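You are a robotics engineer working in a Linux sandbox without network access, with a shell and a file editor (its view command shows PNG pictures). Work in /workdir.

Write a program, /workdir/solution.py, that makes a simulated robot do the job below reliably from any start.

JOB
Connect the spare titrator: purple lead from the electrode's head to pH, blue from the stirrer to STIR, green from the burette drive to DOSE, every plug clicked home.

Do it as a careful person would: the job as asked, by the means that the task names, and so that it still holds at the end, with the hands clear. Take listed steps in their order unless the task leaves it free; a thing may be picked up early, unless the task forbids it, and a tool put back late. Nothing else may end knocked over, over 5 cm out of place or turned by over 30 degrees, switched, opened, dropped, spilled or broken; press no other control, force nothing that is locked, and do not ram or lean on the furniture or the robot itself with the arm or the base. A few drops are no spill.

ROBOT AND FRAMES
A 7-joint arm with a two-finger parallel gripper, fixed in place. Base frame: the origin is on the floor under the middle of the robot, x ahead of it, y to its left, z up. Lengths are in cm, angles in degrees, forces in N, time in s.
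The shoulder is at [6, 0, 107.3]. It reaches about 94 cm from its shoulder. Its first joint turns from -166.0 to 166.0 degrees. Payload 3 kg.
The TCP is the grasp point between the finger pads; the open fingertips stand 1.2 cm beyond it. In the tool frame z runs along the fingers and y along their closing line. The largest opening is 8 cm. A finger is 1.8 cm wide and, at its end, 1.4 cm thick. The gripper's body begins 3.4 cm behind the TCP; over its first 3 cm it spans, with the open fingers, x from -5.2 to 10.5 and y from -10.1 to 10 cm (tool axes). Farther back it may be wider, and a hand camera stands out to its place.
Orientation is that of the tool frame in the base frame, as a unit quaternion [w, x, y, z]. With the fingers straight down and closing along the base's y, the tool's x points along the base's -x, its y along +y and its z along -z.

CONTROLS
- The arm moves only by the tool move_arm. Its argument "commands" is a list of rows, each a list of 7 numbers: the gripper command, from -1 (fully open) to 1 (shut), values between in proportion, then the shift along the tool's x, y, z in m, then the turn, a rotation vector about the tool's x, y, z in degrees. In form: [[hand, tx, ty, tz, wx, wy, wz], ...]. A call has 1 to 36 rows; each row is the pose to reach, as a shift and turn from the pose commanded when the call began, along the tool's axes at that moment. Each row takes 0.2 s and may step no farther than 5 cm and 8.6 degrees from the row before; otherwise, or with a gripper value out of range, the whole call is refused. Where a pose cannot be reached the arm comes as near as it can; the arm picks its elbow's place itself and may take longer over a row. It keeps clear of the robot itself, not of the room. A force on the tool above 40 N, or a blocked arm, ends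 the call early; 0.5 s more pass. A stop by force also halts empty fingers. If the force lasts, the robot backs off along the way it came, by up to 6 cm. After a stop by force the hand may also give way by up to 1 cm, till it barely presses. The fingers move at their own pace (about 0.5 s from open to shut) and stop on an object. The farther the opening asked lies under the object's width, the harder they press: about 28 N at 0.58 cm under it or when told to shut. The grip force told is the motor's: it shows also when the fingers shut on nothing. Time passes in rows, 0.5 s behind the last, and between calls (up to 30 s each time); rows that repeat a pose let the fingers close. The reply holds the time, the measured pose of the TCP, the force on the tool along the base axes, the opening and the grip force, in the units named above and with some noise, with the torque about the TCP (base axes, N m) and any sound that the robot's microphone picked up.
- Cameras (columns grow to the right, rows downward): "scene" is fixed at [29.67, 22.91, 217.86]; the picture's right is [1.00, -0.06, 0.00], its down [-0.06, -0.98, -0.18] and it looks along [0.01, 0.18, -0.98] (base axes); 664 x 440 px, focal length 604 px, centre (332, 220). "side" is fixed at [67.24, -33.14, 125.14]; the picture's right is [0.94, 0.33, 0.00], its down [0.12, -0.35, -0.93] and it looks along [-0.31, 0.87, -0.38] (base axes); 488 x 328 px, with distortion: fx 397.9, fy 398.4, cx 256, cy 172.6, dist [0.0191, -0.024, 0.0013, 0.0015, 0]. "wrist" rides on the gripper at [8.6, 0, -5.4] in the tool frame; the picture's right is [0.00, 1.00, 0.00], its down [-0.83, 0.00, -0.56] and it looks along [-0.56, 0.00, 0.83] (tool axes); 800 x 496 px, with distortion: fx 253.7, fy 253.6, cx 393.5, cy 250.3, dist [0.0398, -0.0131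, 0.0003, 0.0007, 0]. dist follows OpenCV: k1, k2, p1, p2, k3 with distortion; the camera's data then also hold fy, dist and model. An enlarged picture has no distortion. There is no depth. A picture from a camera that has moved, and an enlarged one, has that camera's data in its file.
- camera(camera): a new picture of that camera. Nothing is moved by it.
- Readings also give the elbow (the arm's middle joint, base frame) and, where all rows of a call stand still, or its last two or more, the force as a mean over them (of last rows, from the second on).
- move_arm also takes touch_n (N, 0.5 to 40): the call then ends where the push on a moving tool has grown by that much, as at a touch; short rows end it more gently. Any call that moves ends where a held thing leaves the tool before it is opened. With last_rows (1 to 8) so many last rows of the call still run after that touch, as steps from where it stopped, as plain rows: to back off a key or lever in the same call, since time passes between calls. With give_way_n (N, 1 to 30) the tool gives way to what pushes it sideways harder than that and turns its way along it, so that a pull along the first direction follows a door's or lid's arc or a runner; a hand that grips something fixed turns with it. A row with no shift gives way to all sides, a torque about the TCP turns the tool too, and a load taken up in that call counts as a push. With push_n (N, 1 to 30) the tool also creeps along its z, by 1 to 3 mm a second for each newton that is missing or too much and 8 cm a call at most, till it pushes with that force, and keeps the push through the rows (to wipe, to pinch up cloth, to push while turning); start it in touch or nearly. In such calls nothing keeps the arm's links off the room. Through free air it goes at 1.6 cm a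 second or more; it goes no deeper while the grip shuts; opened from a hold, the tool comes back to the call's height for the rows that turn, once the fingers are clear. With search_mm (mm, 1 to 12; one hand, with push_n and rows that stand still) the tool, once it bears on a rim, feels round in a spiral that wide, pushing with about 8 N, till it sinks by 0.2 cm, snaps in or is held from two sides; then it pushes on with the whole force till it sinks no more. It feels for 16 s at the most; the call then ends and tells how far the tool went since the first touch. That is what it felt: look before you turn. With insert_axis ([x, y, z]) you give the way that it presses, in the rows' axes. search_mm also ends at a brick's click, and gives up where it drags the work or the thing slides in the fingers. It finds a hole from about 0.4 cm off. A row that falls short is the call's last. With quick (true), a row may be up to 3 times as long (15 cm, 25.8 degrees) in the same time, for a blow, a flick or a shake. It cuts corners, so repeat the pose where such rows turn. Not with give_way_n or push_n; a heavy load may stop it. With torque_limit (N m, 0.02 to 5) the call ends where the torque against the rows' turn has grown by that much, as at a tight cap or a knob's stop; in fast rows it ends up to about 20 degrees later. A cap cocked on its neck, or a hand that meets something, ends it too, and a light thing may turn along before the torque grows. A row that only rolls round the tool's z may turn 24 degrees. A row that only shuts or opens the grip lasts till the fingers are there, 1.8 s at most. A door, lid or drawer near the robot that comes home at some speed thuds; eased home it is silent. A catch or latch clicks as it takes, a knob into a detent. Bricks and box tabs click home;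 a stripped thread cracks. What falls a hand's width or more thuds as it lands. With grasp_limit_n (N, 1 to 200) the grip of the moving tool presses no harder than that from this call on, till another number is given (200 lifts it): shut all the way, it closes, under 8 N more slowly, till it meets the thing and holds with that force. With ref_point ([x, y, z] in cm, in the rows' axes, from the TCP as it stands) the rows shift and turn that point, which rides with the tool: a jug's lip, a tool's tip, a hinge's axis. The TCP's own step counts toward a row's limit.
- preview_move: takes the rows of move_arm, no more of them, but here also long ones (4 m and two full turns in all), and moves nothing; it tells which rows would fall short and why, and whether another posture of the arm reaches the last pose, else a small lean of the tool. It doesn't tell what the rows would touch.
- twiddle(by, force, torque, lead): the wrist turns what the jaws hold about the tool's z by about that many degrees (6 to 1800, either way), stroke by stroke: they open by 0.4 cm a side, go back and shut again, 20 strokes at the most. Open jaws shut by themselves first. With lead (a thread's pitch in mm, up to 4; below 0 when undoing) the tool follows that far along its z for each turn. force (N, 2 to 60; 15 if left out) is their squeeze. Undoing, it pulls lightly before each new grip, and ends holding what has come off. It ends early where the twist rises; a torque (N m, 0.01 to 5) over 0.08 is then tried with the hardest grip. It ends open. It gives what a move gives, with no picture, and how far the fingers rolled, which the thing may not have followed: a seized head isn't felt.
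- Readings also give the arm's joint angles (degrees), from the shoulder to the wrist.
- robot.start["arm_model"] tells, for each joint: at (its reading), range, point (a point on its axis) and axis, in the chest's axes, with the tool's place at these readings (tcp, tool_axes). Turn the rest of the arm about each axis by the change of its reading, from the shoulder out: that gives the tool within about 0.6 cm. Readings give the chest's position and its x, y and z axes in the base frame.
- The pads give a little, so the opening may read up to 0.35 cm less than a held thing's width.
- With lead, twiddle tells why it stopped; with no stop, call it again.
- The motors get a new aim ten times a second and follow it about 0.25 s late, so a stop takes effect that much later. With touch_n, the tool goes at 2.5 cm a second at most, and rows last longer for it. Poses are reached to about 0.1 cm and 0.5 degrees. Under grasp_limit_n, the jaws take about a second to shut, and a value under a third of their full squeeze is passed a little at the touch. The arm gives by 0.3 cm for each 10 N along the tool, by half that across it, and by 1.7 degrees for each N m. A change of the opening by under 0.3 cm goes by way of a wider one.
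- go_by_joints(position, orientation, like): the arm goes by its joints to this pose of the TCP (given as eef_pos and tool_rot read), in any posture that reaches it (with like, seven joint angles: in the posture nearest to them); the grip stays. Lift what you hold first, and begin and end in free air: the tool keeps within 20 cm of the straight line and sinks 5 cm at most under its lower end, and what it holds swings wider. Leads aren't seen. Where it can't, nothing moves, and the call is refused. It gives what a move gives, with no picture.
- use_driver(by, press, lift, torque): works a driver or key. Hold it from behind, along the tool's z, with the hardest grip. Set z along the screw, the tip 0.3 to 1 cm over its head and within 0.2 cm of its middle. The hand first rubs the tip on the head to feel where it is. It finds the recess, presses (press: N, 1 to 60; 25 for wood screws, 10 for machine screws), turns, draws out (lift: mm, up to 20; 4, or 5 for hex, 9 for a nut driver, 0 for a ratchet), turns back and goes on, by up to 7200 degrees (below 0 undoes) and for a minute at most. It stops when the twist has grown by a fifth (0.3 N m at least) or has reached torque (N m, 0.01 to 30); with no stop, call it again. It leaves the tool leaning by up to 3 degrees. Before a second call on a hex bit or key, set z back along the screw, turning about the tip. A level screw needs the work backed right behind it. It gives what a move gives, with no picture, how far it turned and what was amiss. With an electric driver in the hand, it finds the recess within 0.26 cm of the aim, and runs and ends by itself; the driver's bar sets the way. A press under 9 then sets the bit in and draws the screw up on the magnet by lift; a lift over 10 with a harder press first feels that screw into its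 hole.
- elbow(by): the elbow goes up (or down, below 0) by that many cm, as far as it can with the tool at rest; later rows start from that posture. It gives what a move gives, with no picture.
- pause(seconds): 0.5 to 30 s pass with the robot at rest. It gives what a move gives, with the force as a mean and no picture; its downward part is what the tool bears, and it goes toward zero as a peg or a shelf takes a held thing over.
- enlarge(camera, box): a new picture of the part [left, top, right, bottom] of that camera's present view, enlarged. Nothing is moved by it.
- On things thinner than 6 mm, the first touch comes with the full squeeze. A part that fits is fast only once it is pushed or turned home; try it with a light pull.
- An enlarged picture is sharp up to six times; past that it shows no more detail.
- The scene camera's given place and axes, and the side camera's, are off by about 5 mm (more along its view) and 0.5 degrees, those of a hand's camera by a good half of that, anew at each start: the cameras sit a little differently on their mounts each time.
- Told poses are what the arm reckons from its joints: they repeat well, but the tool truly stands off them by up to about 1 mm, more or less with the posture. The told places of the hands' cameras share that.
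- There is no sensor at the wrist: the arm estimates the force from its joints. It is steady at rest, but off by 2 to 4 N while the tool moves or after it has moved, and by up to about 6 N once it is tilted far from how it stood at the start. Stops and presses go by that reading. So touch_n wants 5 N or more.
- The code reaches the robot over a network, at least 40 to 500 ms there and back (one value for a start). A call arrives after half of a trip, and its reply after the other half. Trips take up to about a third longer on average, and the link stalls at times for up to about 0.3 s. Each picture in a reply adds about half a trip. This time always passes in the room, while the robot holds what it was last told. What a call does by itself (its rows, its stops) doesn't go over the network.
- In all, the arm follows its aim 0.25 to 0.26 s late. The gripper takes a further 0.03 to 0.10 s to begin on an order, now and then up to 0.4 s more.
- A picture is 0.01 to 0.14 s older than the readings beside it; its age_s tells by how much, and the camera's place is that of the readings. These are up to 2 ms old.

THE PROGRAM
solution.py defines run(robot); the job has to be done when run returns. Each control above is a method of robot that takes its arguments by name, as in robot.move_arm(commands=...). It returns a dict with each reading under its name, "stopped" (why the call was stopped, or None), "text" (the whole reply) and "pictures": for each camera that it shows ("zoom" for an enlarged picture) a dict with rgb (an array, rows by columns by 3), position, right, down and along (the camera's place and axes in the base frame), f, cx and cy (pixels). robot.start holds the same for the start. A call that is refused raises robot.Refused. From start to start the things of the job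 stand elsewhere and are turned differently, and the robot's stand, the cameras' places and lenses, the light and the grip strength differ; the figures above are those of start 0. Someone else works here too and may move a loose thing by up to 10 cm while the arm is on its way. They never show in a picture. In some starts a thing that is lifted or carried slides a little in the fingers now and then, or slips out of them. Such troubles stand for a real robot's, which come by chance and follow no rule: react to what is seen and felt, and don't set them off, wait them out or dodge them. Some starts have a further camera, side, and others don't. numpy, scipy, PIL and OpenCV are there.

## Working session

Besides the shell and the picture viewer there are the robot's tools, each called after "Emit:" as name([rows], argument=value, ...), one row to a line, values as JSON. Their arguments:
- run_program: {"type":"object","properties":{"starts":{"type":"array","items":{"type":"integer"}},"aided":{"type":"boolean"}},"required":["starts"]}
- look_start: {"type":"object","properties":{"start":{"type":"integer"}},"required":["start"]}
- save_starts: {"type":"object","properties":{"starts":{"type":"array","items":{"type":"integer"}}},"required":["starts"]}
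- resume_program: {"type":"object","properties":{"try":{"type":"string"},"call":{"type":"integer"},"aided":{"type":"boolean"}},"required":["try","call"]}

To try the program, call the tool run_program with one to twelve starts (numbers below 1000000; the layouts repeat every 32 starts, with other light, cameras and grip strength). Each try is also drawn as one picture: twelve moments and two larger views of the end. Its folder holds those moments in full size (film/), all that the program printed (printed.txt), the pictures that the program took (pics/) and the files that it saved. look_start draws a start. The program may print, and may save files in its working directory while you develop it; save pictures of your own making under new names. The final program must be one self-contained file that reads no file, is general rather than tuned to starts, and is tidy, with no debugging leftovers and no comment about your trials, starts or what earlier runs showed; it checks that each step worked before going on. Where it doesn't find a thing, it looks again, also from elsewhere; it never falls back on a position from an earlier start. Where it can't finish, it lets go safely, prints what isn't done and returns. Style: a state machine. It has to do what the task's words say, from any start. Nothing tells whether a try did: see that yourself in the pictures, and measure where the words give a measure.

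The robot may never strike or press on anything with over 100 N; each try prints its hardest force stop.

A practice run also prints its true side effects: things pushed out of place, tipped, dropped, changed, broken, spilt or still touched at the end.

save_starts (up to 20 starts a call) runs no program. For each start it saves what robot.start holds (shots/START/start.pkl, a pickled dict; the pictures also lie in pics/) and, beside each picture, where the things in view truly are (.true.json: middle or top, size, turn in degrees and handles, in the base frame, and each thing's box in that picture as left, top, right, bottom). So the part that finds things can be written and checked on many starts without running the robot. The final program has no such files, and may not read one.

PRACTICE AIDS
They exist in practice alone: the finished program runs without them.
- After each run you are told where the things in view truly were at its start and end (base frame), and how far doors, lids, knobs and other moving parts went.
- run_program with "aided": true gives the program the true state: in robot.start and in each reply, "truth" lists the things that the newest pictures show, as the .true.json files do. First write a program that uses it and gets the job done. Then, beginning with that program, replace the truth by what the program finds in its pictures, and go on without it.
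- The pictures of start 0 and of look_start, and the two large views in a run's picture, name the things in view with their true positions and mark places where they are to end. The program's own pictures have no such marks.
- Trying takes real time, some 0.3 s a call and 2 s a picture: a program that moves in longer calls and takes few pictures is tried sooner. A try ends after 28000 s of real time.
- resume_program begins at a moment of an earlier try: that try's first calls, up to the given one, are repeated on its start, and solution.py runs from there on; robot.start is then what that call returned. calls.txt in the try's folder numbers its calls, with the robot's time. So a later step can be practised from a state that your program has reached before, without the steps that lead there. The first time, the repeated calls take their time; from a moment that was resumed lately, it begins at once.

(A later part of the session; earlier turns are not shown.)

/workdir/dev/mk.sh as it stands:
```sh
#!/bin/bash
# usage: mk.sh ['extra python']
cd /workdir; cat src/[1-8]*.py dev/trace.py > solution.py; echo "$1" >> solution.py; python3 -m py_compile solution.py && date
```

```bash
cd /workdir && cat src/80_job.py
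```

```text
# ---------------------------------------------------------------- the job

LOOKOUT_HEIGHT, CARRY_HEIGHT, HOIST_HEIGHT = 27.0, 15.0, 33.0
AIM = Pose([-2.3, 0, 4.2])         # where a held plug waits, seen from its socket, so that both show clearly
TRIES_PER_TURN, ROUNDS = 8, 2      # the two sockets of a lead get two turns each in a round
TRIES_PER_SOCKET = 2 * TRIES_PER_TURN
MOST_REFUSALS = 4
HOME_GAPS = (0.095, 0.135, 0.175)  # the widest seen gap that counts as none: at first, and after each further push


class Job:
    """The state machine. Each state is a method that returns the next one."""

    def __init__(self, robot):
        self.arm = Arm(robot)
        self.titrator = self.bench = None
        self.socket = None                            # the socket in hand
        self.view, self.plugs = None, []              # the last look over the bench, and the loose plugs in it
        self.plug = None                              # the plug in hand
        self.taboo = None                             # if it is only to be moved: the cells where it mustn't be laid
        self.close_view = None                        # the close look down on it
        self.held = None                              # the held plug's pose in the tool frame
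        self.stroke = None                            # the stroke for raking or towing a cable
        self.mouth = self.home = None                 # the socket as seen from close by; the hand with the plug in it
        self.raked, self.last_try = [], 0             # where this turn's rakes began; the try with which it ends
        self.fumbles, self.misses = 0, 0              # failed grasps in this turn; failed pushes with this grasp
        self.rounds, self.refusals = 1, 0
        self.unchecked, self.inspected = [], False    # sockets to be looked at; whether nothing changed since all were

    def run(self):
        state = self.search
        while state:
            try:
                state = state()
            except self.arm.robot.Refused as refusal:
                print("A call was refused:", refusal)
                self.refusals += 1
                state = self.report if state == self.finish else self.recover

    # -- helpers

    def travel(self, goal, floor):
        """Takes the hand to a pose, round whatever stands in the way and in whichever posture reaches it."""
        arm, bench = self.arm, self.bench
        points = hand_points(arm.asked_opening)
        if self.held:
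            points = np.vstack([points, self.held([[1.5, 0, 0], [0, 0, -0.8]])])
        for swivel in (0, 40, -40, None):
            if arm.move(*plan_route(bench, arm.tool, goal, points, floor)):
                return True
            if arm.stopped or swivel is None:
                return False
            for axis, least in ((UP, 9), (-bench.frame.R[:, 0], 15), (UP, 22)):
                arm.move(arm.tool.shifted(max(least - np.dot(arm.tool.p - bench.frame.p, axis), 0) * axis))
            arm.change_posture(hand_at(bench.frame, 16, 0.7 * bench.side(arm.tool), 24 if self.held else 30, 0), swivel)

    def go_to_lookout(self, side, out=10.0):
        self.travel(hand_at(self.bench.frame, out, side, LOOKOUT_HEIGHT, 0), LOOKOUT_HEIGHT - 3)

    def holds_plug(self):
        return abs(self.arm.opening - SHAPES[self.plug.colour].width + 0.03) < 0.17

    def let_go(self):
        self.arm.set_opening(min(max(SHAPES[self.plug.colour].width, self.arm.opening) + 1.5, 8))
        self.held = None

    def come_over(self, pose, floor):
        """Brings the hand close over a pose, keeping off the devices on the way down."""
        return self.travel(pose.shifted(2.5 * UP - self.bench.frame.R[:, 0]), floor)

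    def twin(self, socket):
        """The socket for the other end of the same lead."""
        return next(other for other in self.bench.sockets if other.colour == socket.colour and other is not socket)

    def open_sockets(self):
        """The sockets that are still to be tried. An upright one has to wait for its lead's other end."""
        return [socket for socket in self.bench.sockets if not socket.plugged and socket.tries < TRIES_PER_SOCKET
                and (self.twin(socket).plugged or not socket.upright)]

    def plug_for(self, socket):
        """The loose plug that serves a socket, or None. A lead's left end serves its left socket."""
        bench, twin = self.bench, self.twin(socket)
        plugs = sorted((p for p in self.plugs if p.colour == socket.colour), key=lambda p: bench.side(p.pose))
        left = bench.side(socket.pose) > bench.side(twin.pose)
        if len(plugs) == 2:
            return plugs[int(left)]
        return plugs[0] if plugs and (twin.plugged or (bench.heading(plugs[0].pose) > 0) == left) else None

    def others(self):
        return [plug for plug in self.plugs if plug is not self.plug]

    def grip(self, margin, cables=None, way=None):
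        """How to take the plug in hand, for its socket or to move it; in the given way, if there is one."""
        ways = [way] if way else ways_to_plug_in(self.socket.lean) if self.taboo is None else WAYS_TO_MOVE
        return plan_grip(self.bench, self.bench.heights(margin, self.others()), self.plug, ways, cables)

    def spot(self, held):
        return plan_spot(self.bench, self.view, self.plug, self.others(), self.taboo, held)

    def tow_of(self, colour, lead):
        """How to tow a traced lead, or None; also while the lead in hand can still be anchored by its other end."""
        twin = self.twin(self.socket)
        if twin in self.open_sockets() and twin.tries < TRIES_PER_TURN:
            return None
        anchored = any(socket.plugged for socket in self.bench.sockets if socket.colour == colour)
        return plan_tow(self.bench, self.view, colour, lead, self.plugs, anchored)

    def draw_out(self):
        """The state that moves the plug in hand by its cable, or None. Raking goes first, until it has failed twice."""
        bench, view, plug = self.bench, self.view, self.plug
        rakes = [(self.rake, partial(plan_rake, bench, view, plug, self.others(), self.raked, margin))
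                 for margin in (0.15, -0.15)]
        lead = bench.trace_lead(view, plug.colour, plug.pose, LEAD_LENGTH)
        tows = [(self.tow, partial(self.tow_of, plug.colour, lead))]
        for state, plan in rakes + tows if len(self.raked) < 2 else tows + rakes:
            self.stroke = plan()
            if self.stroke:
                return state
        return None

    def lead_from_twin(self, socket):
        """A socket's lead as far as it can be followed from its other plug, beginning where it is lost."""
        twin = self.twin(socket)
        plug = twin if twin.plugged and not twin.upright else self.plug_for(twin)
        return self.bench.trace_lead(self.view, socket.colour, plug.pose, LEAD_LENGTH)[::-1] if plug else []

    def can_shift(self, plug, taboo):
        """Whether a plug can be picked up and laid on a better spot; makes it the plug in hand."""
        self.plug, self.taboo = plug, taboo
        grip = self.grip(0.3)
        return bool(grip and self.spot(grip.pose.inverse() * grip.aligned))

    def make_room(self, plug, taboo):
        """The state that brings a plug out to where it can be taken, or first another out of its way; or None."""
        chart, zone = self.bench.chart, elbow_room(self.bench, plug)
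        if self.can_shift(plug, taboo):
            return self.measure
        for other in self.others():
            further_out = self.bench.out(other.middle) > self.bench.out(plug.middle)
            state = further_out and zone[chart.cells(other.middle)] and self.make_room(other, chart.grown(zone, 2))
            if state:
                return state
        self.plug = plug
        return self.draw_out()

    def gap(self, socket):
        """The gap between a socket and its plug, as seen from where the hand is; None where no plug is seen."""
        view = self.arm.zoom(socket.pose(PLUG_ENDS), 1.0)
        mouth = refit_socket(view, socket)
        plug = fit_seated_plug(view, socket.colour, mouth)
        return plug and -mouth.local(plug.p)[0] - SHAPES[socket.colour].bevel / 2

    # -- states

    def search(self):
        """Looks round from high up for the titrator's row of sockets."""
        arm, height = self.arm, self.arm.tool.p[2]
        for bearing, reach, lean in ((20, 42, 5), (0, 48, 15), (45, 48, 15), (-30, 46, 10), (75, 46, 10),
                                     (20, 55, 0), (20, 35, 25), (-60, 46, 10)):
            arm.move(Pose([0, 0, height], level_axes(bearing)) * Pose([reach, 0, 0], hand_axes(lean)))
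            view = arm.look()
            learn_optics(view)
            self.titrator = find_titrator(view)
            if self.titrator:
                return self.survey
        return self.finish

    def survey(self):
        """Measures the devices, the electrode's head and the bench from several sides."""
        arm, frame = self.arm, self.titrator.shifted(-SOCKET_HEIGHT * UP)
        for shift in (0, -5, 4):
            views = []
            for side, heading in ((-14, -10), (14, 10)):
                arm.move(hand_at(frame, 10, side + shift, LOOKOUT_HEIGHT, 0, heading))
                views.append(arm.look())
            faces = {"titrator": self.titrator, "stirrer": find_device(views, self.titrator, "blue"),
                     "drive": find_device(views, self.titrator, "green")}
            head = faces["stirrer"] and find_head(views[-1], faces["stirrer"])
            if not (head and faces["drive"]):
                continue
            heads = [arm.zoom(head([1, 0, 0]), 2.5)]
            arm.move(hand_at(frame, 7, frame.local(head.p)[1] + 9 + shift / 2, LOOKOUT_HEIGHT - 3, 0, -35))
            views.append(arm.look())
            heads.append(arm.zoom(head([1, 0, 0]), 2.5))
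            arm.move(hand_at(frame, 14, 12, 22, 12), hand_at(frame, 12, shift / 2, 13, 22))
            close = [arm.look()] + [arm.zoom(face([[0, y, 0] for y in FACES[name].values()]), 3.0)
                                    for name, face in faces.items()]
            faces, seen = fit_faces(views + close, faces)
            head = fit_head(heads, head)
            if head and min(seen.values()) >= 2:
                self.bench = Bench(faces, head, views)
                return self.choose
            arm.move(hand_at(frame, 12, 0, LOOKOUT_HEIGHT, 0))
        return self.finish

    def choose(self):
        """Takes up the first lead that still has an open socket; where one end is stuck, the other gets a turn."""
        if self.arm.heard("pop"):
            self.unchecked = [socket for socket in self.bench.sockets if socket.plugged]
        if self.unchecked:
            return self.check
        if not self.open_sockets():
            return self.inspect
        turn = lambda socket: socket.tries // TRIES_PER_TURN
        self.socket = min(self.open_sockets(), key=lambda socket: (list(HUES).index(socket.colour), turn(socket)))
        self.last_try, self.raked, self.fumbles = (turn(self.socket) + 1) * TRIES_PER_TURN, [], 0
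        return self.locate

    def locate(self):
        """Looks for the socket's plug, from as many places as it takes, and sees what has to be done to take it."""
        bench, socket = self.bench, self.socket
        if socket.tries >= self.last_try:
            return self.choose
        socket.tries += 1
        here, followed, blind_tow = np.clip(bench.side(self.arm.tool), -14, 14), 0, None
        for side in [here] + sorted((-26, -9, 9, 28), key=lambda side: abs(side - here)):
            self.go_to_lookout(side)
            self.view = self.arm.look()
            bench.note_clutter(self.view)
            self.plugs = [plug for colour in HUES for plug in bench.find_plugs(self.view, colour)]
            wanted = self.plug_for(socket)
            for plug in self.plugs:
                at_edge = bench.inland[bench.chart.cells(plug.middle)] < SAFE_INLAND
                if at_edge and plug is not wanted and socket.tries < 4 and self.can_shift(plug, ~bench.top):
                    return self.measure
            if wanted:
                self.plug, self.taboo = wanted, None
                state = self.measure if self.grip(0.3) else self.make_room(wanted, bench.chart.around(wanted.middle, 2))
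                if state:
                    return state
                continue
            lead = self.lead_from_twin(socket)
            stroke = len(lead) > followed and self.tow_of(socket.colour, lead)
            if stroke:
                followed, blind_tow = len(lead), stroke
        if blind_tow:
            self.stroke, socket.tries = blind_tow, socket.tries + 1
            return self.tow
        socket.tries = self.last_try
        return self.choose

    def rake(self):
        """Draws a lead away from the devices with the fingertips, to make room for the hand."""
        arm = self.arm
        arm.asked_opening, start, end, wary = self.stroke
        self.raked.append(start)
        if self.come_over(start, 20):
            arm.lower(start)
            if arm.tool.p[2] < start.p[2] + 0.6:
                arm.drag(start, end, wary)
            arm.move(arm.tool * Pose([-0.3, 0, -0.5]), arm.tool.shifted(5 * UP))
        return self.locate

    def tow(self):
        """Pinches a plug's cable and draws the plug out from where the fingers can't get at it."""
        arm = self.arm
        arm.asked_opening, start, end, wary = self.stroke
        if self.come_over(start, 0):
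            arm.lower(start)
            arm.set_opening(0.0)
            arm.drag(start.shifted(TOW_LIFT * UP), end.shifted(TOW_LIFT * UP), wary)
            arm.move(arm.tool.shifted((0.5 - TOW_LIFT) * UP), step=1.0)
            arm.set_opening(TOW_RELEASE)
            arm.move(arm.tool.shifted(5 * UP))
        return self.locate

    def measure(self):
        """Looks down on the plug from close by, to see where it lies now and whether it lies free."""
        arm, bench, plug, grip = self.arm, self.bench, self.plug, self.grip(0.3)
        arm.asked_opening = grip.opening
        over = Pose(plug.middle + 19 * UP, level_axes(grip.aligned.heading) @ hand_axes(5))
        if not self.travel(over.shifted(max(6 - bench.out(over.p), 0) * -bench.frame.R[:, 0]), 22):
            return self.locate
        self.close_view = arm.zoom(plug.pose(PLUG_ENDS), 2.0)
        plug.pose, seen = fit_lying_plug([self.close_view], plug.colour, plug.pose)
        if seen < 0.35:
            return self.locate
        if self.taboo is None and (lies_covered(self.close_view, plug.colour, plug.pose) or not self.grip(0.15)):
            if not self.can_shift(plug, bench.chart.around(plug.middle, 3.3)):
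                self.taboo = None
        return self.grasp

    def grasp(self):
        """Comes down over the plug, sees from behind how high and level it lies, and takes it."""
        arm, plug = self.arm, self.plug
        cables = self.bench.cables(self.close_view, plug)
        grip = self.grip(0.15, cables)
        if not grip:
            return self.draw_out() or self.locate
        arm.asked_opening = grip.opening
        if not self.come_over(grip.pose, 0):
            return self.locate
        views = [self.close_view, arm.zoom(plug.pose(PLUG_ENDS), 2.0)]
        for fit in (fit_lying_plug, fit_raised_plug):
            pose, seen = fit(views, plug.colour, plug.pose)
            if seen > 0.5:
                plug.pose = pose
                grip = self.grip(-0.15, cables, grip.way) or grip
                break
        arm.asked_opening = grip.opening
        arm.lower(grip.pose)
        if arm.tool.p[2] < grip.pose.p[2] + 0.45:
            arm.set_opening(0.0)
        if arm.asked_opening > 0 or arm.opening < 0.5 or (self.taboo is None and not self.holds_plug()):
            self.let_go()
            arm.move(arm.tool.shifted(5 * UP))
            self.fumbles += 1
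            return (self.fumbles % 2 == 0 and self.draw_out()) or self.locate
        crosswise = arm.opening > SHAPES[plug.colour].width + 1.0
        self.held, self.misses = arm.tool.inverse() * (plug.pose if crosswise else grip.aligned), 0
        if self.taboo is not None:
            return self.lay_down
        pitch = np.degrees(np.arctan2(-self.held.R[2, 0], self.held.R[0, 0]))
        self.held = Pose(self.held.p * [1, 0, 1], rotation([0, pitch, 0]))
        return self.carry

    def lay_down(self):
        """Lifts the held plug over the other leads and lays it on a better spot, or back where it was."""
        arm, goal = self.arm, (self.spot(self.held) or self.plug.pose) * self.held.inverse()
        arm.move(arm.tool.shifted(max(goal.p[2] + 2 - arm.tool.p[2], 0) * UP), step=1.0)
        if self.travel(goal.shifted(2 * UP), 0):
            arm.lower(goal.shifted(0.1 * UP))
        self.let_go()
        arm.move(arm.tool.shifted(5 * UP), step=1.5)
        return self.locate

    def carry(self):
        """Brings the plug before its socket; one for the electrode goes high first, so that other leads slide off."""
        arm, bench = self.arm, self.bench
        if self.socket.upright and arm.tool.p[2] < bench.frame.p[2] + CARRY_HEIGHT:
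            side = bench.side(self.socket.pose) / 2
            self.travel(hand_at(bench.frame, 12, side, HOIST_HEIGHT, self.socket.lean, bench.heading(arm.tool)), 0)
        arrived = self.travel(self.socket.pose * AIM * self.held.inverse(), CARRY_HEIGHT)
        if not self.holds_plug():
            self.let_go()
            return self.locate
        return self.aim if arrived else self.put_down

    def aim(self):
        """Sees how the plug now sits in the fingers, and sets its pin before the hole."""
        arm, socket = self.arm, self.socket
        plug = arm.tool * self.held
        plug = fit_held_plug(arm.zoom(plug([[0, 0, 0], BODY_REAR]), 1.5), socket.colour, plug) or plug
        self.held, self.mouth = arm.tool.inverse() * plug, refit_socket(arm.zoom(socket.pose.p, 1.8), socket)
        for tilt, room in ((0, 0.4), (2, 0.4), (4, 0.15)):
            home = self.mouth * Pose([0, 0, 0], level_axes(0, -tilt)) * self.held.inverse()
            if socket.lean < 29 or self.mouth.local(home(HAND_FRONT))[:, 0].max() < -room:
                break
        else:
            return self.put_down
        self.home = home
        arm.heard("snap")
        before = home.shifted(-(SHAPES[socket.colour].pin + 0.35) * self.mouth.R[:, 0])
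        arm.move(before.shifted(-0.5 * self.mouth.R[:, 0]), before, step=1.5)
        if not self.holds_plug():
            self.let_go()
            return self.locate
        return self.insert

    def insert(self):
        """Slides the pin in, feeling for the hole if it meets the rim, and pushes the plug until it clicks."""
        arm, axis = self.arm, self.mouth.R[:, 0]
        gap = lambda: np.dot(self.home.p - arm.tool.p, axis)
        pin = SHAPES[self.socket.colour].pin
        if gap() > 0.7:
            arm.move(arm.tool.shifted((gap() - 0.55) * axis), step=0.25, touch_n=9)
        if gap() > pin - 0.2:
            arm.feel_in(axis, 20, 4 + 2 * self.misses)
        if gap() < pin - 0.2 and "snap" not in arm.sounds:
            arm.press(arm.tool.shifted((gap() + 0.8) * axis), 22 + 4 * self.misses, 0.12)
        if arm.heard("snap") or gap() < 0.45:
            return self.release
        self.misses += 1
        arm.move(arm.tool.shifted((gap() - pin - 1.0) * axis), step=0.3)
        return self.carry if self.misses < 3 else self.put_down

    def release(self):
        """Lets go of the plug and draws the fingers off it."""
        self.let_go()
        self.arm.move(self.arm.tool.shifted(self.socket.pose.R @ [-0.5, 0, 5.5]))
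        self.socket.plugged, self.inspected = True, False
        self.unchecked = [self.socket]
        return self.choose

    def check(self):
        """Looks across a socket, from further places if need be, to see that its plug is in and leaves no gap."""
        bench = self.bench
        socket = self.socket = self.unchecked.pop(0)
        side, gaps = bench.side(socket.pose), []
        away = 1.0 if side > 12 else -1.0
        for shift in (0, 2, -2) if socket.upright else (9 * away, -7 * away, 0):
            self.go_to_lookout(side + shift, 10.0 if socket.upright else 4.0)
            gap = self.gap(socket)
            gaps += [] if gap is None else [gap]
            if gaps and np.median(gaps) < HOME_GAPS[min(socket.pushes, len(HOME_GAPS) - 1)]:
                return self.choose
        socket.plugged = False
        if not gaps:
            return self.choose
        self.plug = Loose(socket.colour, socket.pose * Pose([-np.median(gaps), 0, 0]))
        return self.regrip

    def regrip(self):
        """Takes hold of a plug that sticks in its socket without being home."""
        arm, socket = self.arm, self.socket
        socket.tries += 3
        pose = grasp_of(self.plug.pose, socket.colour, socket.lean + 2, GRASP_BACK + 0.1)
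        arm.asked_opening = SHAPES[socket.colour].width + 1.5
        if socket.tries < TRIES_PER_SOCKET and self.travel(pose.shifted(socket.pose.R @ [-0.5, 0, 5.5]), 22):
            arm.move(pose, step=0.6, touch_n=10)
            arm.set_opening(0.0)
            if not self.holds_plug():
                return self.release
            socket.pushes += 1
            self.held = arm.tool.inverse() * self.plug.pose
            self.mouth, self.home, self.misses = socket.pose, socket.pose * self.held.inverse(), 0
            return self.insert
        return self.choose

    def put_down(self):
        """Has a plug that must be taken anew laid before its socket."""
        bench = self.bench
        self.plug.pose, self.taboo = bench.frame * Pose([-4.5, bench.side(self.socket.pose), 0.65]), ~bench.top
        return self.lay_down

    def inspect(self):
        """Has every plug looked at once more, since the last one was handled."""
        if self.inspected:
            if self.rounds == ROUNDS or all(socket.plugged for socket in self.bench.sockets):
                return self.finish
            self.rounds += 1
            for socket in self.bench.sockets:
                socket.tries = 0
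            return self.choose
        self.inspected = True
        plugged = [socket for socket in self.bench.sockets if socket.plugged]
        self.unchecked = sorted(plugged, key=lambda socket: self.bench.side(socket.pose))
        return self.choose

    def recover(self):
        """Goes on after a refused call, first laying down what is held."""
        if self.bench is None or self.refusals > MOST_REFUSALS:
            return self.finish
        return self.put_down if self.held else self.choose

    def finish(self):
        """Leaves the hand empty and clear of everything."""
        if self.held:
            self.let_go()
        if self.bench:
            self.go_to_lookout(-8)
        return self.report

    def report(self):
        """Tells what isn't done."""
        if self.bench is None:
            print("Not done: the devices and their sockets weren't found, so no lead is connected.")
            return None
        for socket in self.bench.sockets:
            if not socket.plugged:
                print(f"Not done: the {socket.colour} lead isn't home in {socket.name}.")
        return None


def run(robot):
    Job(robot).run()
```

```bash
cd /workdir && dev/mk.sh && cp -r src old/src_040 && cat dev/trace.py | head -120
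```

```text
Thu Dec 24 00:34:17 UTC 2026


# ======== development harness
import re,pickle,sys,types,zlib,time as _time
LOG=[]; CALLS=[0]; STATE=['']; JOB=[None]
View.__getstate__=lambda s:{k:v for k,v in s.__dict__.items() if k not in('rgb','dark','hsv','masks','tints')}
Arm.__getstate__=lambda s:{k:v for k,v in s.__dict__.items() if k not in('robot',)}
Chart.__getstate__=lambda s:{'frame':s.frame}
Chart.__setstate__=lambda s,d:s.__init__(d['frame'])
def B(p):
    b=JOB[0].bench; q=b.frame.local(p.p); return 'u%.2f v%.2f z%.2f h%.0f'%(q[1],-q[0],q[2],b.heading(p))
class Spy:
    def __init__(s,r): s.r=r; s.start=r.start; s.Refused=r.Refused
    def __getattr__(s,n):
        def f(**k):
            CALLS[0]+=1
            r=getattr(s.r,n)(**k)
            if 'eef_pos' in r and JOB[0].bench and n not in('camera','enlarge'):
                w,x,y,z=r['tool_rot']; t=Pose(r['eef_pos'],Rotation.from_quat([x,y,z,w]).as_matrix())
                print('   #%d t%.0f'%(CALLS[0],r['clock']),n[:4],len(k.get('commands',[])),B(t),'F',(np.array(r['ft_force'])@JOB[0].bench.frame.R).round(0).astype(int).tolist(),'w',r['grip_width'],np.round(r['joint angles']).astype(int).tolist(),r.get('heard',''),(r['stopped'] or '')[:(400 if 'limit' in (r['stopped'] or '') else 60)],r.get('the tool went since the first touch',''),file=FULL)
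                if r['stopped'] and 'push_n' not in k: NOTES.append('#%d %s'%(CALLS[0],'touch' if 'as was asked' in r['stopped'] else re.sub(r'in row \d+: |the force on the tool passed its | \(the read.*','',r['stopped'][8:80])))
                if any('out of reach' in x for x in r): NOTES.append('#%d short'%CALLS[0])
                if n=='go_by_joints': NOTES.append('JOINTS')
                if 'push_n' in k: NOTES.append('feel')
                if r.get('heard'): NOTES.append(str(r['heard']))
            return r
        return f
NOTES=[]
def _keep(f):
    def g(s,*a):
        v=f(s,*a); LOG.append((f'{STATE[0]}#{CALLS[0]}',cv2.imencode('.png',v.raw,[16,1])[1],v.told.p,v.told.R,v.focal,v.centre,v.dist,v.tool.p,v.tool.R,v.opening)); return v
    return g
Arm.look=_keep(Arm.look); Arm.zoom=_keep(Arm.zoom)
def _tell(name,fmt):
    f=globals()[name]
    def g(*a):
        r=f(*a)
        try: t=fmt(r,*a)
        except Exception as e: t=repr(e)
        if t: print('    ',name,t,file=FULL)
        return r
    globals()[name]=g
def _rel(a,b):
    d=a.inverse()*b; return '%s %s'%(d.p.round(2).tolist(),rotation_vector(d.R).round(1).tolist())
_tell('fit_lying_plug',lambda r,v,c,g:'' if v[0].dist.any() else f'{B(r[0])} dip {np.degrees(-r[0].R[2,0]):.1f} seen {r[1]:.2f}')
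_tell('fit_held_plug',lambda r,v,c,g:_rel(g,r) if r else 'NONE')
_tell('refit_socket',lambda r,v,s:_rel(s.pose,r) if r is not s.pose else 'KEPT')
_tell('fit_seated_plug',lambda r,v,c,s:c+' '+(_rel(s,r) if r else 'NONE'))
_tell('fit_raised_plug',lambda r,v,c,g:f'{B(r[0])} dip {r[0].dip:.1f} seen {r[1]:.2f}')
_tell('lies_covered',lambda r,*a:r and 'COVERED')
_tell('plan_spot',lambda r,b,v,p,*a:STATE[0]=='lay_down' and f'{p.colour} {B(p.pose)} -> {r and B(r)}')
_tell('plan_rake',lambda r,b,v,p,*a:f'plug {B(p.pose)} -> '+(f'op {r[0]} {B(r[1])} => {B(r[2])}' if r else 'NONE'))
_tell('plan_tow',lambda r,b,v,c,l,*a:f'{c} from {l[0].round(1)} len {len(l)/2} -> '+(f'{B(r[1])} => {B(r[2])}' if r else 'NONE'))
def run(robot):
    global FULL
    _m=types.ModuleType(__name__); _m.__dict__.update(globals()); sys.modules[__name__]=_m
    FULL=open('trace.txt','w'); spy=Spy(robot); line=[]
    if RESUME:
        f,n=RESUME; job,name=pickle.load(open(f'/workdir/runs/{f}/states.pkl','rb'))[n]; job=pickle.loads(zlib.decompress(job) if job[:1]==b'x' else job); job.__dict__.setdefault('taboo',None); job.__dict__.setdefault('last_try',16); job.__dict__.pop('spot',None); [k.__dict__.setdefault('pushes',0) for k in job.bench.sockets]; job.arm.robot=spy; job.arm.note(robot.start); state=getattr(job,name); CALLS[0]=int(n)
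    else: job=Job(spy); state=job.search
    JOB[0]=job; states={}; t0=_time.process_time()
    try:
        while state and len(line)<MAXSTEPS and not STOP(job,state.__name__):
            n=STATE[0]=state.__name__
            if n in('choose','locate','carry','inspect','measure','rake','check','aim','lay_down') and CALLS[0] not in states: states[CALLS[0]]=(zlib.compress(pickle.dumps(job),1),n)
            print(f'{n} @{CALLS[0]}',job.socket.name if job.socket else '',job.plug.colour+' '+B(job.plug.pose) if n in('measure','rake') else '',file=FULL); FULL.flush()
            c=CALLS[0]; state=state()
            line.append((n[:3] if n!='choose' else '\n'+job.socket.name[-4:] if state==job.locate else '')+(f'{job.plug.colour[0]}@{c}' if n in('rake','put_down','regrip','lay_down') else f'@{c}' if n=='tow' else f'@{c}' if (n=='choose' and state==job.locate) else '')+('('+';'.join(NOTES)+')' if NOTES else '')); NOTES.clear()
    finally:
        t=re.sub(r' +',' ',' '.join(line).replace('\n','| ')); t=re.sub(r'ins\((#\d+ touch;)?snap\)','INS',t).replace('loc mea gra car aim INS rel che','OK').replace('loc mea gra lay','mv').replace('ins che che che che che che ins fin rep','END').replace('sea sur','').replace('loc rak','rak'); print(t,end=' '); import resource; print('cpu %.0f'%(_time.process_time()-t0),'MB',resource.getrusage(0).ru_maxrss//1000,'plugged',[int(s.plugged) for s in job.bench.sockets] if job.bench else None)
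        states[CALLS[0]]=(zlib.compress(pickle.dumps(job),1),state.__name__ if state else 'finish')
        FULL.close(); pickle.dump((LOG,),open('log.pkl','wb')); pickle.dump(states,open('states.pkl','wb'))
RESUME=None; MAXSTEPS=220; STOP=lambda job,n:False
```

Emit:
run_program(starts=[100,101,102,103,104,105,106,107])

```text
start 100: the program ran to its end; ended at 337 s after 201 calls; force stops 0; side effects: none; picture: runs/040_start100/film.png
truly, at the start (base frame, cm): green lead middle [38.4, 34.0, 74.3]; green plug middle [21.8, 49.1, 74.6], turned 47.0 degrees; green plug middle [54.7, 18.5, 74.6], turned -133.0 degrees; blue lead middle [32.6, 52.3, 74.3]; blue plug middle [19.3, 70.6, 74.7], turned 35.0 degrees; blue plug middle [45.7, 33.7, 74.7], turned -145.0 degrees; purple lead middle [42.9, 41.1, 74.3]; purple plug middle [27.1, 59.7, 74.7], turned 40.0 degrees; purple plug middle [58.4, 22.1, 74.7], turned -140.0 degrees
truly, at the end (base frame, cm): green lead middle [44.8, 31.0, 76.4]; green plug middle [47.9, 42.3, 79.0], turned -45.0 degrees; green plug middle [60.3, 29.9, 79.0], turned -45.0 degrees; blue lead middle [31.7, 45.1, 76.5]; blue plug middle [28.6, 61.9, 79.0], turned -45.0 degrees; blue plug middle [44.5, 45.9, 79.0], turned -44.0 degrees; purple lead middle [33.7, 58.6, 86.0]; purple plug middle [33.4, 66.7, 94.5], turned -7.0 degrees; purple plug middle [40.8, 49.3, 79.0], turned -45.0 degrees; green case middle [67.4, 6.6, 74.8], turned -51.0 degrees; tin middle [73.4, 12.6, 74.8], turned -30.0 degrees
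truly, parts that move: mailer left inner wall turns from 90 (shut) to 0 (open) degrees: 0 at the start, 0 to 0 on the way, 0 at the end; mailer left wall top turns from 90 (shut) to 0 (open) degrees: 0 at the start, 0 to 0 on the way, 0 at the end; mailer left outer wall turns from 90 (shut) to 0 (open) degrees: 0 at the start, 0 to 0 on the way, 0 at the end; mailer left back ear turns from 90 (shut) to 0 (open) degrees: 0 at the start, 0 to 0 on the way, 0 at the end; mailer left front ear turns from 90 (shut) to 0 (open) degrees: -0 at the start, -0 to -0 on the way, -0 at the end
 | pH@15 mvp@24 OK | head@50 mvp@60 OK | rrer@88 rakb@90 mvb@104 OK | STIR@129 OK | rive@148 OK | DOSE@168 OK END cpu 24 MB 426 plugged [1, 1, 1, 1, 1, 1]

start 101: the program ran to its end; ended at 295 s after 201 calls; force stops 0; side effects: none; picture: runs/040_start101/film.png
truly, at the start (base frame, cm): green lead middle [36.6, 28.1, 74.3]; green plug middle [20.1, 43.3, 74.7], turned 47.0 degrees; green plug middle [52.9, 12.7, 74.6], turned -133.0 degrees; blue lead middle [26.9, 37.2, 74.3]; blue plug middle [13.0, 55.2, 74.7], turned 37.0 degrees; blue plug middle [40.4, 19.0, 74.7], turned -143.0 degrees; purple lead middle [33.4, 46.5, 74.3]; purple plug middle [16.4, 64.1, 74.7], turned 43.0 degrees; purple plug middle [50.1, 28.6, 74.7], turned -137.0 degrees
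truly, at the end (base frame, cm): green lead middle [41.2, 27.6, 76.4]; green plug middle [44.4, 38.7, 79.0], turned -45.0 degrees; green plug middle [56.7, 26.3, 79.0], turned -45.0 degrees; blue lead middle [28.0, 41.6, 76.4]; blue plug middle [25.1, 58.3, 79.0], turned -45.0 degrees; blue plug middle [41.0, 42.4, 79.0], turned -44.0 degrees; purple lead middle [30.2, 53.7, 86.4]; purple plug middle [29.9, 63.1, 94.5], turned -165.0 degrees; purple plug middle [37.3, 45.8, 79.0], turned -45.0 degrees; green case middle [63.9, 3.0, 74.8], turned -51.0 degrees; tin middle [69.9, 9.1, 74.8], turned -30.0 degrees
truly, parts that move: mailer left inner wall turns from 90 (shut) to 0 (open) degrees: 0 at the start, 0 to 0 on the way, 0 at the end; mailer left wall top turns from 90 (shut) to 0 (open) degrees: 0 at the start, 0 to 0 on the way, 0 at the end; mailer left outer wall turns from 90 (shut) to 0 (open) degrees: 0 at the start, 0 to 0 on the way, 0 at the end; mailer left back ear turns from 90 (shut) to 0 (open) degrees: 0 at the start, 0 to 0 on the way, 0 at the end
 | pH@15 rakp@17 mvp@31 mvb@46 OK | head@72 mvp@81 OK | rrer@109 OK | STIR@129 OK | rive@149 OK | DOSE@169 OK END cpu 25 MB 426 plugged [1, 1, 1, 1, 1, 1]

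start 102: the program ran to its end; ended at 259 s after 168 calls; force stops 0; side effects: none; picture: runs/040_start102/film.png
truly, at the start (base frame, cm): green lead middle [41.4, 43.3, 74.3]; green plug middle [25.2, 58.9, 74.6], turned 46.0 degrees; green plug middle [57.3, 27.5, 74.6], turned -134.0 degrees; blue lead middle [36.3, 54.9, 74.3]; blue plug middle [18.8, 69.4, 74.7], turned 50.0 degrees; blue plug middle [53.5, 40.1, 74.7], turned -130.0 degrees; purple lead middle [49.3, 46.8, 74.3]; purple plug middle [31.4, 63.5, 74.7], turned 46.0 degrees; purple plug middle [66.9, 29.8, 74.7], turned -134.0 degrees
truly, at the end (base frame, cm): green lead middle [51.8, 38.1, 76.3]; green plug middle [55.0, 49.3, 79.0], turned -45.0 degrees; green plug middle [67.3, 37.0, 79.0], turned -45.0 degrees; blue lead middle [38.6, 52.2, 76.5]; blue plug middle [35.7, 69.0, 79.0], turned -45.0 degrees; blue plug middle [51.6, 53.0, 79.0], turned -45.0 degrees; purple lead middle [40.6, 66.3, 85.7]; purple plug middle [40.5, 73.8, 94.5], turned -29.0 degrees; purple plug middle [47.9, 56.4, 78.9], turned -45.0 degrees; green case middle [74.5, 13.7, 74.8], turned -51.0 degrees; tin middle [80.5, 19.7, 74.8], turned -30.0 degrees
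truly, parts that move: mailer left inner wall turns from 90 (shut) to 0 (open) degrees: 0 at the start, 0 to 0 on the way, 0 at the end; mailer left wall top turns from 90 (shut) to 0 (open) degrees: 0 at the start, 0 to 0 on the way, 0 at the end; mailer left outer wall turns from 90 (shut) to 0 (open) degrees: 0 at the start, 0 to 0 on the way, 0 at the end; mailer left back ear turns from 90 (shut) to 0 (open) degrees: 0 at the start, 0 to 0 on the way, 0 at the end; mailer left front ear turns from 90 (shut) to 0 (open) degrees: -0 at the start, -0 to -0 on the way, -0 at the end
 | pH@15 rakp@17 mvp@31 OK | head@56 OK | rrer@78 OK | STIR@98 OK | rive@117 OK | DOSE@136 OK END cpu 21 MB 426 plugged [1, 1, 1, 1, 1, 1]

start 103: the program ran to its end; ended at 286 s after 198 calls; force stops 0; side effects: none; picture: runs/040_start103/film.png
truly, at the start (base frame, cm): green lead middle [43.7, 39.0, 74.3]; green plug middle [27.2, 54.3, 74.6], turned 47.0 degrees; green plug middle [59.8, 23.4, 74.6], turned -133.0 degrees; blue lead middle [42.1, 59.6, 74.3]; blue plug middle [25.0, 74.3, 74.7], turned 52.0 degrees; blue plug middle [59.8, 45.8, 74.7], turned -127.0 degrees; purple lead middle [51.4, 50.1, 74.4]; purple plug middle [29.8, 59.2, 74.7], turned 84.0 degrees; purple plug middle [69.4, 33.9, 74.7], turned -134.0 degrees
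truly, at the end (base frame, cm): green lead middle [53.3, 35.1, 76.5]; green plug middle [55.0, 49.3, 79.0], turned -45.0 degrees; green plug middle [67.4, 36.9, 79.0], turned -45.0 degrees; blue lead middle [35.9, 53.3, 76.5]; blue plug middle [35.7, 69.0, 79.0], turned -46.0 degrees; blue plug middle [51.6, 53.0, 79.0], turned -45.0 degrees; purple lead middle [40.9, 65.6, 86.3]; purple plug middle [40.5, 73.7, 94.5], turned -113.0 degrees; purple plug middle [47.9, 56.4, 79.0], turned -45.0 degrees; green case middle [74.5, 13.7, 74.8], turned -51.0 degrees; tin middle [80.5, 19.7, 74.8], turned -30.0 degrees
truly, parts that move: mailer left inner wall turns from 90 (shut) to 0 (open) degrees: 0 at the start, 0 to 0 on the way, 0 at the end; mailer left wall top turns from 90 (shut) to 0 (open) degrees: 0 at the start, 0 to 0 on the way, 0 at the end; mailer left outer wall turns from 90 (shut) to 0 (open) degrees: 0 at the start, 0 to 0 on the way, 0 at the end; mailer left back ear turns from 90 (shut) to 0 (open) degrees: 0 at the start, 0 to 0 on the way, 0 at the end
 | pH@15 rakp@17 mvp@31 OK | head@56 OK | rrer@78 mvb@87 OK | STIR@112 rakb@114 rakb@121 OK | rive@145 OK | DOSE@165 OK END cpu 24 MB 426 plugged [1, 1, 1, 1, 1, 1]

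start 104: the program ran to its end; ended at 441 s after 303 calls; force stops 0; side effects: none; picture: runs/040_start104/film.png
truly, at the start (base frame, cm): green lead middle [32.1, 23.1, 74.3]; green plug middle [17.3, 39.9, 74.6], turned 41.0 degrees; green plug middle [46.6, 5.9, 74.6], turned -139.0 degrees; blue lead middle [32.7, 42.2, 74.3]; blue plug middle [17.8, 59.3, 74.7], turned 41.0 degrees; blue plug middle [47.4, 24.9, 74.7], turned -139.0 degrees; purple lead middle [34.5, 29.3, 74.3]; purple plug middle [18.1, 47.4, 74.7], turned 41.0 degrees; purple plug middle [50.5, 10.8, 74.7], turned -139.0 degrees
truly, at the end (base frame, cm): green lead middle [41.2, 20.5, 76.4]; green plug middle [44.4, 31.7, 79.0], turned -45.0 degrees; green plug middle [56.8, 19.3, 79.0], turned -45.0 degrees; blue lead middle [28.0, 34.6, 76.4]; blue plug middle [25.1, 51.3, 79.0], turned -45.0 degrees; blue plug middle [41.0, 35.4, 79.0], turned -45.0 degrees; purple lead middle [29.1, 48.5, 86.1]; purple plug middle [29.9, 56.1, 94.5], turned -95.0 degrees; purple plug middle [37.2, 38.7, 78.9], turned -46.0 degrees; green case middle [63.9, -4.0, 74.8], turned -51.0 degrees; tin middle [69.9, 2.0, 74.8], turned -30.0 degrees
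truly, parts that move: mailer left inner wall turns from 90 (shut) to 0 (open) degrees: 0 at the start, 0 to 0 on the way, 0 at the end; mailer left wall top turns from 90 (shut) to 0 (open) degrees: 0 at the start, 0 to 0 on the way, 0 at the end; mailer left outer wall turns from 90 (shut) to 0 (open) degrees: 0 at the start, 0 to 0 on the way, 0 at the end; mailer left front ear turns from 90 (shut) to 0 (open) degrees: -0 at the start, -0 to -0 on the way, -0 at the end; mailer left back ear turns from 90 (shut) to 0 (open) degrees: 0 at the start, 0 to 0 on the way, 0 at the end
 | pH@15 OK | head@35 mvp@44 OK | rrer@72 rakb@74(#78 touch) rakb@82(#86 touch) rakb@90(#93 touch;#94 touch) rakb@98(#102 touch) rakb@106(#110 touch) rakb@114 mvb@128 OK | STIR@154 mvb@163 OK | rive@189 loc mea gra(#196 short;#197 short) loc mea gra(#206 short;#207 short) loc mea gra(#217 short) loc mea gra(#226 short;#227 short) loc mea gra(#236 short;#237 short) loc mea gra(#246 short) car aim INS rel che | DOSE@259 loc mea gra car(#269 the held thing left the tool; the commanded pose is now the me) OK END cpu 37 MB 426 plugged [1, 1, 1, 1, 1, 1]

start 105: the program ran to its end; ended at 326 s after 217 calls; force stops 0; side effects: none; picture: runs/040_start105/film.png
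truly, at the start (base frame, cm): green lead middle [43.1, 52.2, 74.3]; green plug middle [26.5, 67.3, 74.6], turned 45.0 degrees; green plug middle [59.9, 37.4, 74.6], turned -133.0 degrees; blue lead middle [46.3, 42.3, 74.3]; blue plug middle [26.8, 54.0, 74.7], turned 54.0 degrees; blue plug middle [65.5, 30.1, 74.7], turned -123.0 degrees; purple lead middle [45.0, 41.8, 74.4]; purple plug middle [30.1, 61.0, 74.7], turned 44.0 degrees; purple plug middle [60.4, 22.9, 74.7], turned -133.0 degrees
truly, at the end (base frame, cm): green lead middle [48.3, 34.6, 76.4]; green plug middle [51.4, 45.8, 79.0], turned -45.0 degrees; green plug middle [63.8, 33.4, 79.0], turned -45.0 degrees; blue lead middle [35.1, 48.6, 76.5]; blue plug middle [32.2, 65.4, 79.0], turned -45.0 degrees; blue plug middle [48.1, 49.5, 79.0], turned -45.0 degrees; purple lead middle [36.8, 62.7, 85.3]; purple plug middle [37.0, 70.2, 94.5], turned 1.0 degrees; purple plug middle [44.4, 52.9, 79.0], turned -45.0 degrees; green case middle [70.9, 10.1, 74.8], turned -51.0 degrees; tin middle [76.9, 16.1, 74.8], turned -30.0 degrees
truly, parts that move: mailer left inner wall turns from 90 (shut) to 0 (open) degrees: 0 at the start, 0 to 0 on the way, 0 at the end; mailer left wall top turns from 90 (shut) to 0 (open) degrees: 0 at the start, 0 to 0 on the way, 0 at the end; mailer left outer wall turns from 90 (shut) to 0 (open) degrees: 0 at the start, 0 to 0 on the way, 0 at the end; mailer left back ear turns from 90 (shut) to 0 (open) degrees: 0 at the start, 0 to 0 on the way, 0 at the end; mailer left front ear turns from 90 (shut) to 0 (open) degrees: -0 at the start, -0 to -0 on the way, -0 at the end
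 | pH@15 OK | head@35 mvp@44 OK | rrer@72 OK | STIR@92 mvb@101 OK | rive@127 rakg@129 mvg@143 OK | DOSE@169 mvg@178 OK END cpu 28 MB 426 plugged [1, 1, 1, 1, 1, 1]

start 106: the program ran to its end; ended at 254 s after 178 calls; force stops 0; side effects: none; picture: runs/040_start106/film.png
truly, at the start (base frame, cm): green lead middle [49.7, 4.0, 74.3]; green plug middle [47.7, 26.3, 74.6], turned 5.0 degrees; green plug middle [51.3, -18.4, 74.6], turned -175.0 degrees; blue lead middle [55.4, 18.9, 74.3]; blue plug middle [55.0, 41.6, 74.7], turned 0.0 degrees; blue plug middle [55.3, -3.8, 74.7], turned -180.0 degrees; purple lead middle [59.1, 7.4, 74.3]; purple plug middle [58.1, 31.8, 74.7], turned 2.0 degrees; purple plug middle [59.5, -17.1, 74.7], turned -178.0 degrees; white flask middle [43.9, -33.8, 74.9], turned -82.0 degrees; green case middle [52.3, -33.0, 74.8], turned -96.0 degrees
truly, at the end (base frame, cm): green lead middle [53.6, 0.3, 76.4]; green plug middle [63.7, 6.0, 79.0], turned -90.0 degrees; green plug middle [63.7, -11.5, 79.0], turned -91.0 degrees; blue lead middle [54.3, 19.5, 76.5]; blue plug middle [64.0, 33.5, 79.0], turned -90.0 degrees; blue plug middle [64.0, 11.0, 79.0], turned -90.0 degrees; purple lead middle [65.4, 27.8, 86.0]; purple plug middle [70.8, 33.5, 94.5], turned -47.0 degrees; purple plug middle [63.7, 16.0, 78.9], turned -90.0 degrees; green case middle [52.3, -33.0, 74.8], turned -96.0 degrees; tin middle [60.8, -33.0, 74.8], turned -75.0 degrees
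truly, parts that move: mailer left inner wall turns from 90 (shut) to 0 (open) degrees: 0 at the start, 0 to 0 on the way, 0 at the end; mailer left wall top turns from 90 (shut) to 0 (open) degrees: 0 at the start, 0 to 0 on the way, 0 at the end; mailer left outer wall turns from 90 (shut) to 0 (open) degrees: 0 at the start, 0 to 0 on the way, 0 at the end; mailer left back ear turns from 90 (shut) to 0 (open) degrees: 0 at the start, 0 to 0 on the way, 0 at the end; mailer left front ear turns from 90 (shut) to 0 (open) degrees: -0 at the start, -0 to -0 on the way, -0 at the end
 | pH@15 mvp@25 OK | head@50 mvp@60 OK | rrer@88 OK | STIR@107 OK | rive@126 OK | DOSE@146 OK END cpu 23 MB 426 plugged [1, 1, 1, 1, 1, 1]

start 107: the program ran to its end; ended at 299 s after 205 calls; force stops 1, the hardest at 40 N; side effects: none; picture: runs/040_start107/film.png
truly, at the start (base frame, cm): green lead middle [44.3, 1.4, 74.3]; green plug middle [42.8, 23.8, 74.6], turned 3.0 degrees; green plug middle [45.3, -21.0, 74.6], turned -177.0 degrees; blue lead middle [55.0, 12.0, 74.3]; blue plug middle [61.0, 33.9, 74.7], turned -16.0 degrees; blue plug middle [48.5, -9.8, 74.7], turned 164.0 degrees; purple lead middle [55.8, -2.5, 74.3]; purple plug middle [57.3, 21.9, 74.7], turned -3.0 degrees; purple plug middle [53.9, -26.9, 74.7], turned 176.0 degrees
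truly, at the end (base frame, cm): green lead middle [48.5, -9.8, 76.4]; green plug middle [58.8, -4.0, 79.0], turned -90.0 degrees; green plug middle [58.7, -21.5, 79.0], turned -90.0 degrees; blue lead middle [49.3, 9.4, 76.5]; blue plug middle [59.0, 23.5, 79.0], turned -90.0 degrees; blue plug middle [59.0, 1.0, 79.0], turned -90.0 degrees; purple lead middle [59.9, 18.0, 85.4]; purple plug middle [65.8, 23.5, 94.5], turned -14.0 degrees; purple plug middle [58.8, 6.0, 79.0], turned -90.0 degrees; green case middle [47.3, -43.0, 74.8], turned -96.0 degrees; tin middle [55.8, -43.0, 74.8], turned -75.0 degrees
truly, parts that move: mailer left inner wall turns from 90 (shut) to 0 (open) degrees: 0 at the start, 0 to 0 on the way, 0 at the end; mailer left wall top turns from 90 (shut) to 0 (open) degrees: 0 at the start, 0 to 0 on the way, 0 at the end; mailer left outer wall turns from 90 (shut) to 0 (open) degrees: 0 at the start, 0 to 0 on the way, 0 at the end; mailer left back ear turns from 90 (shut) to 0 (open) degrees: 0 at the start, 0 to 0 on the way, 0 at the end
 | pH@15 rakp@17 OK | head@42 mvp@51 OK | rrer@79 rakb@81(#85 limit at 40 N) mvg@95 rakb@103 rakb@110 OK | STIR@134 OK | rive@153 OK | DOSE@172 OK END cpu 27 MB 426 plugged [1, 1, 1, 1, 1, 1]
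```

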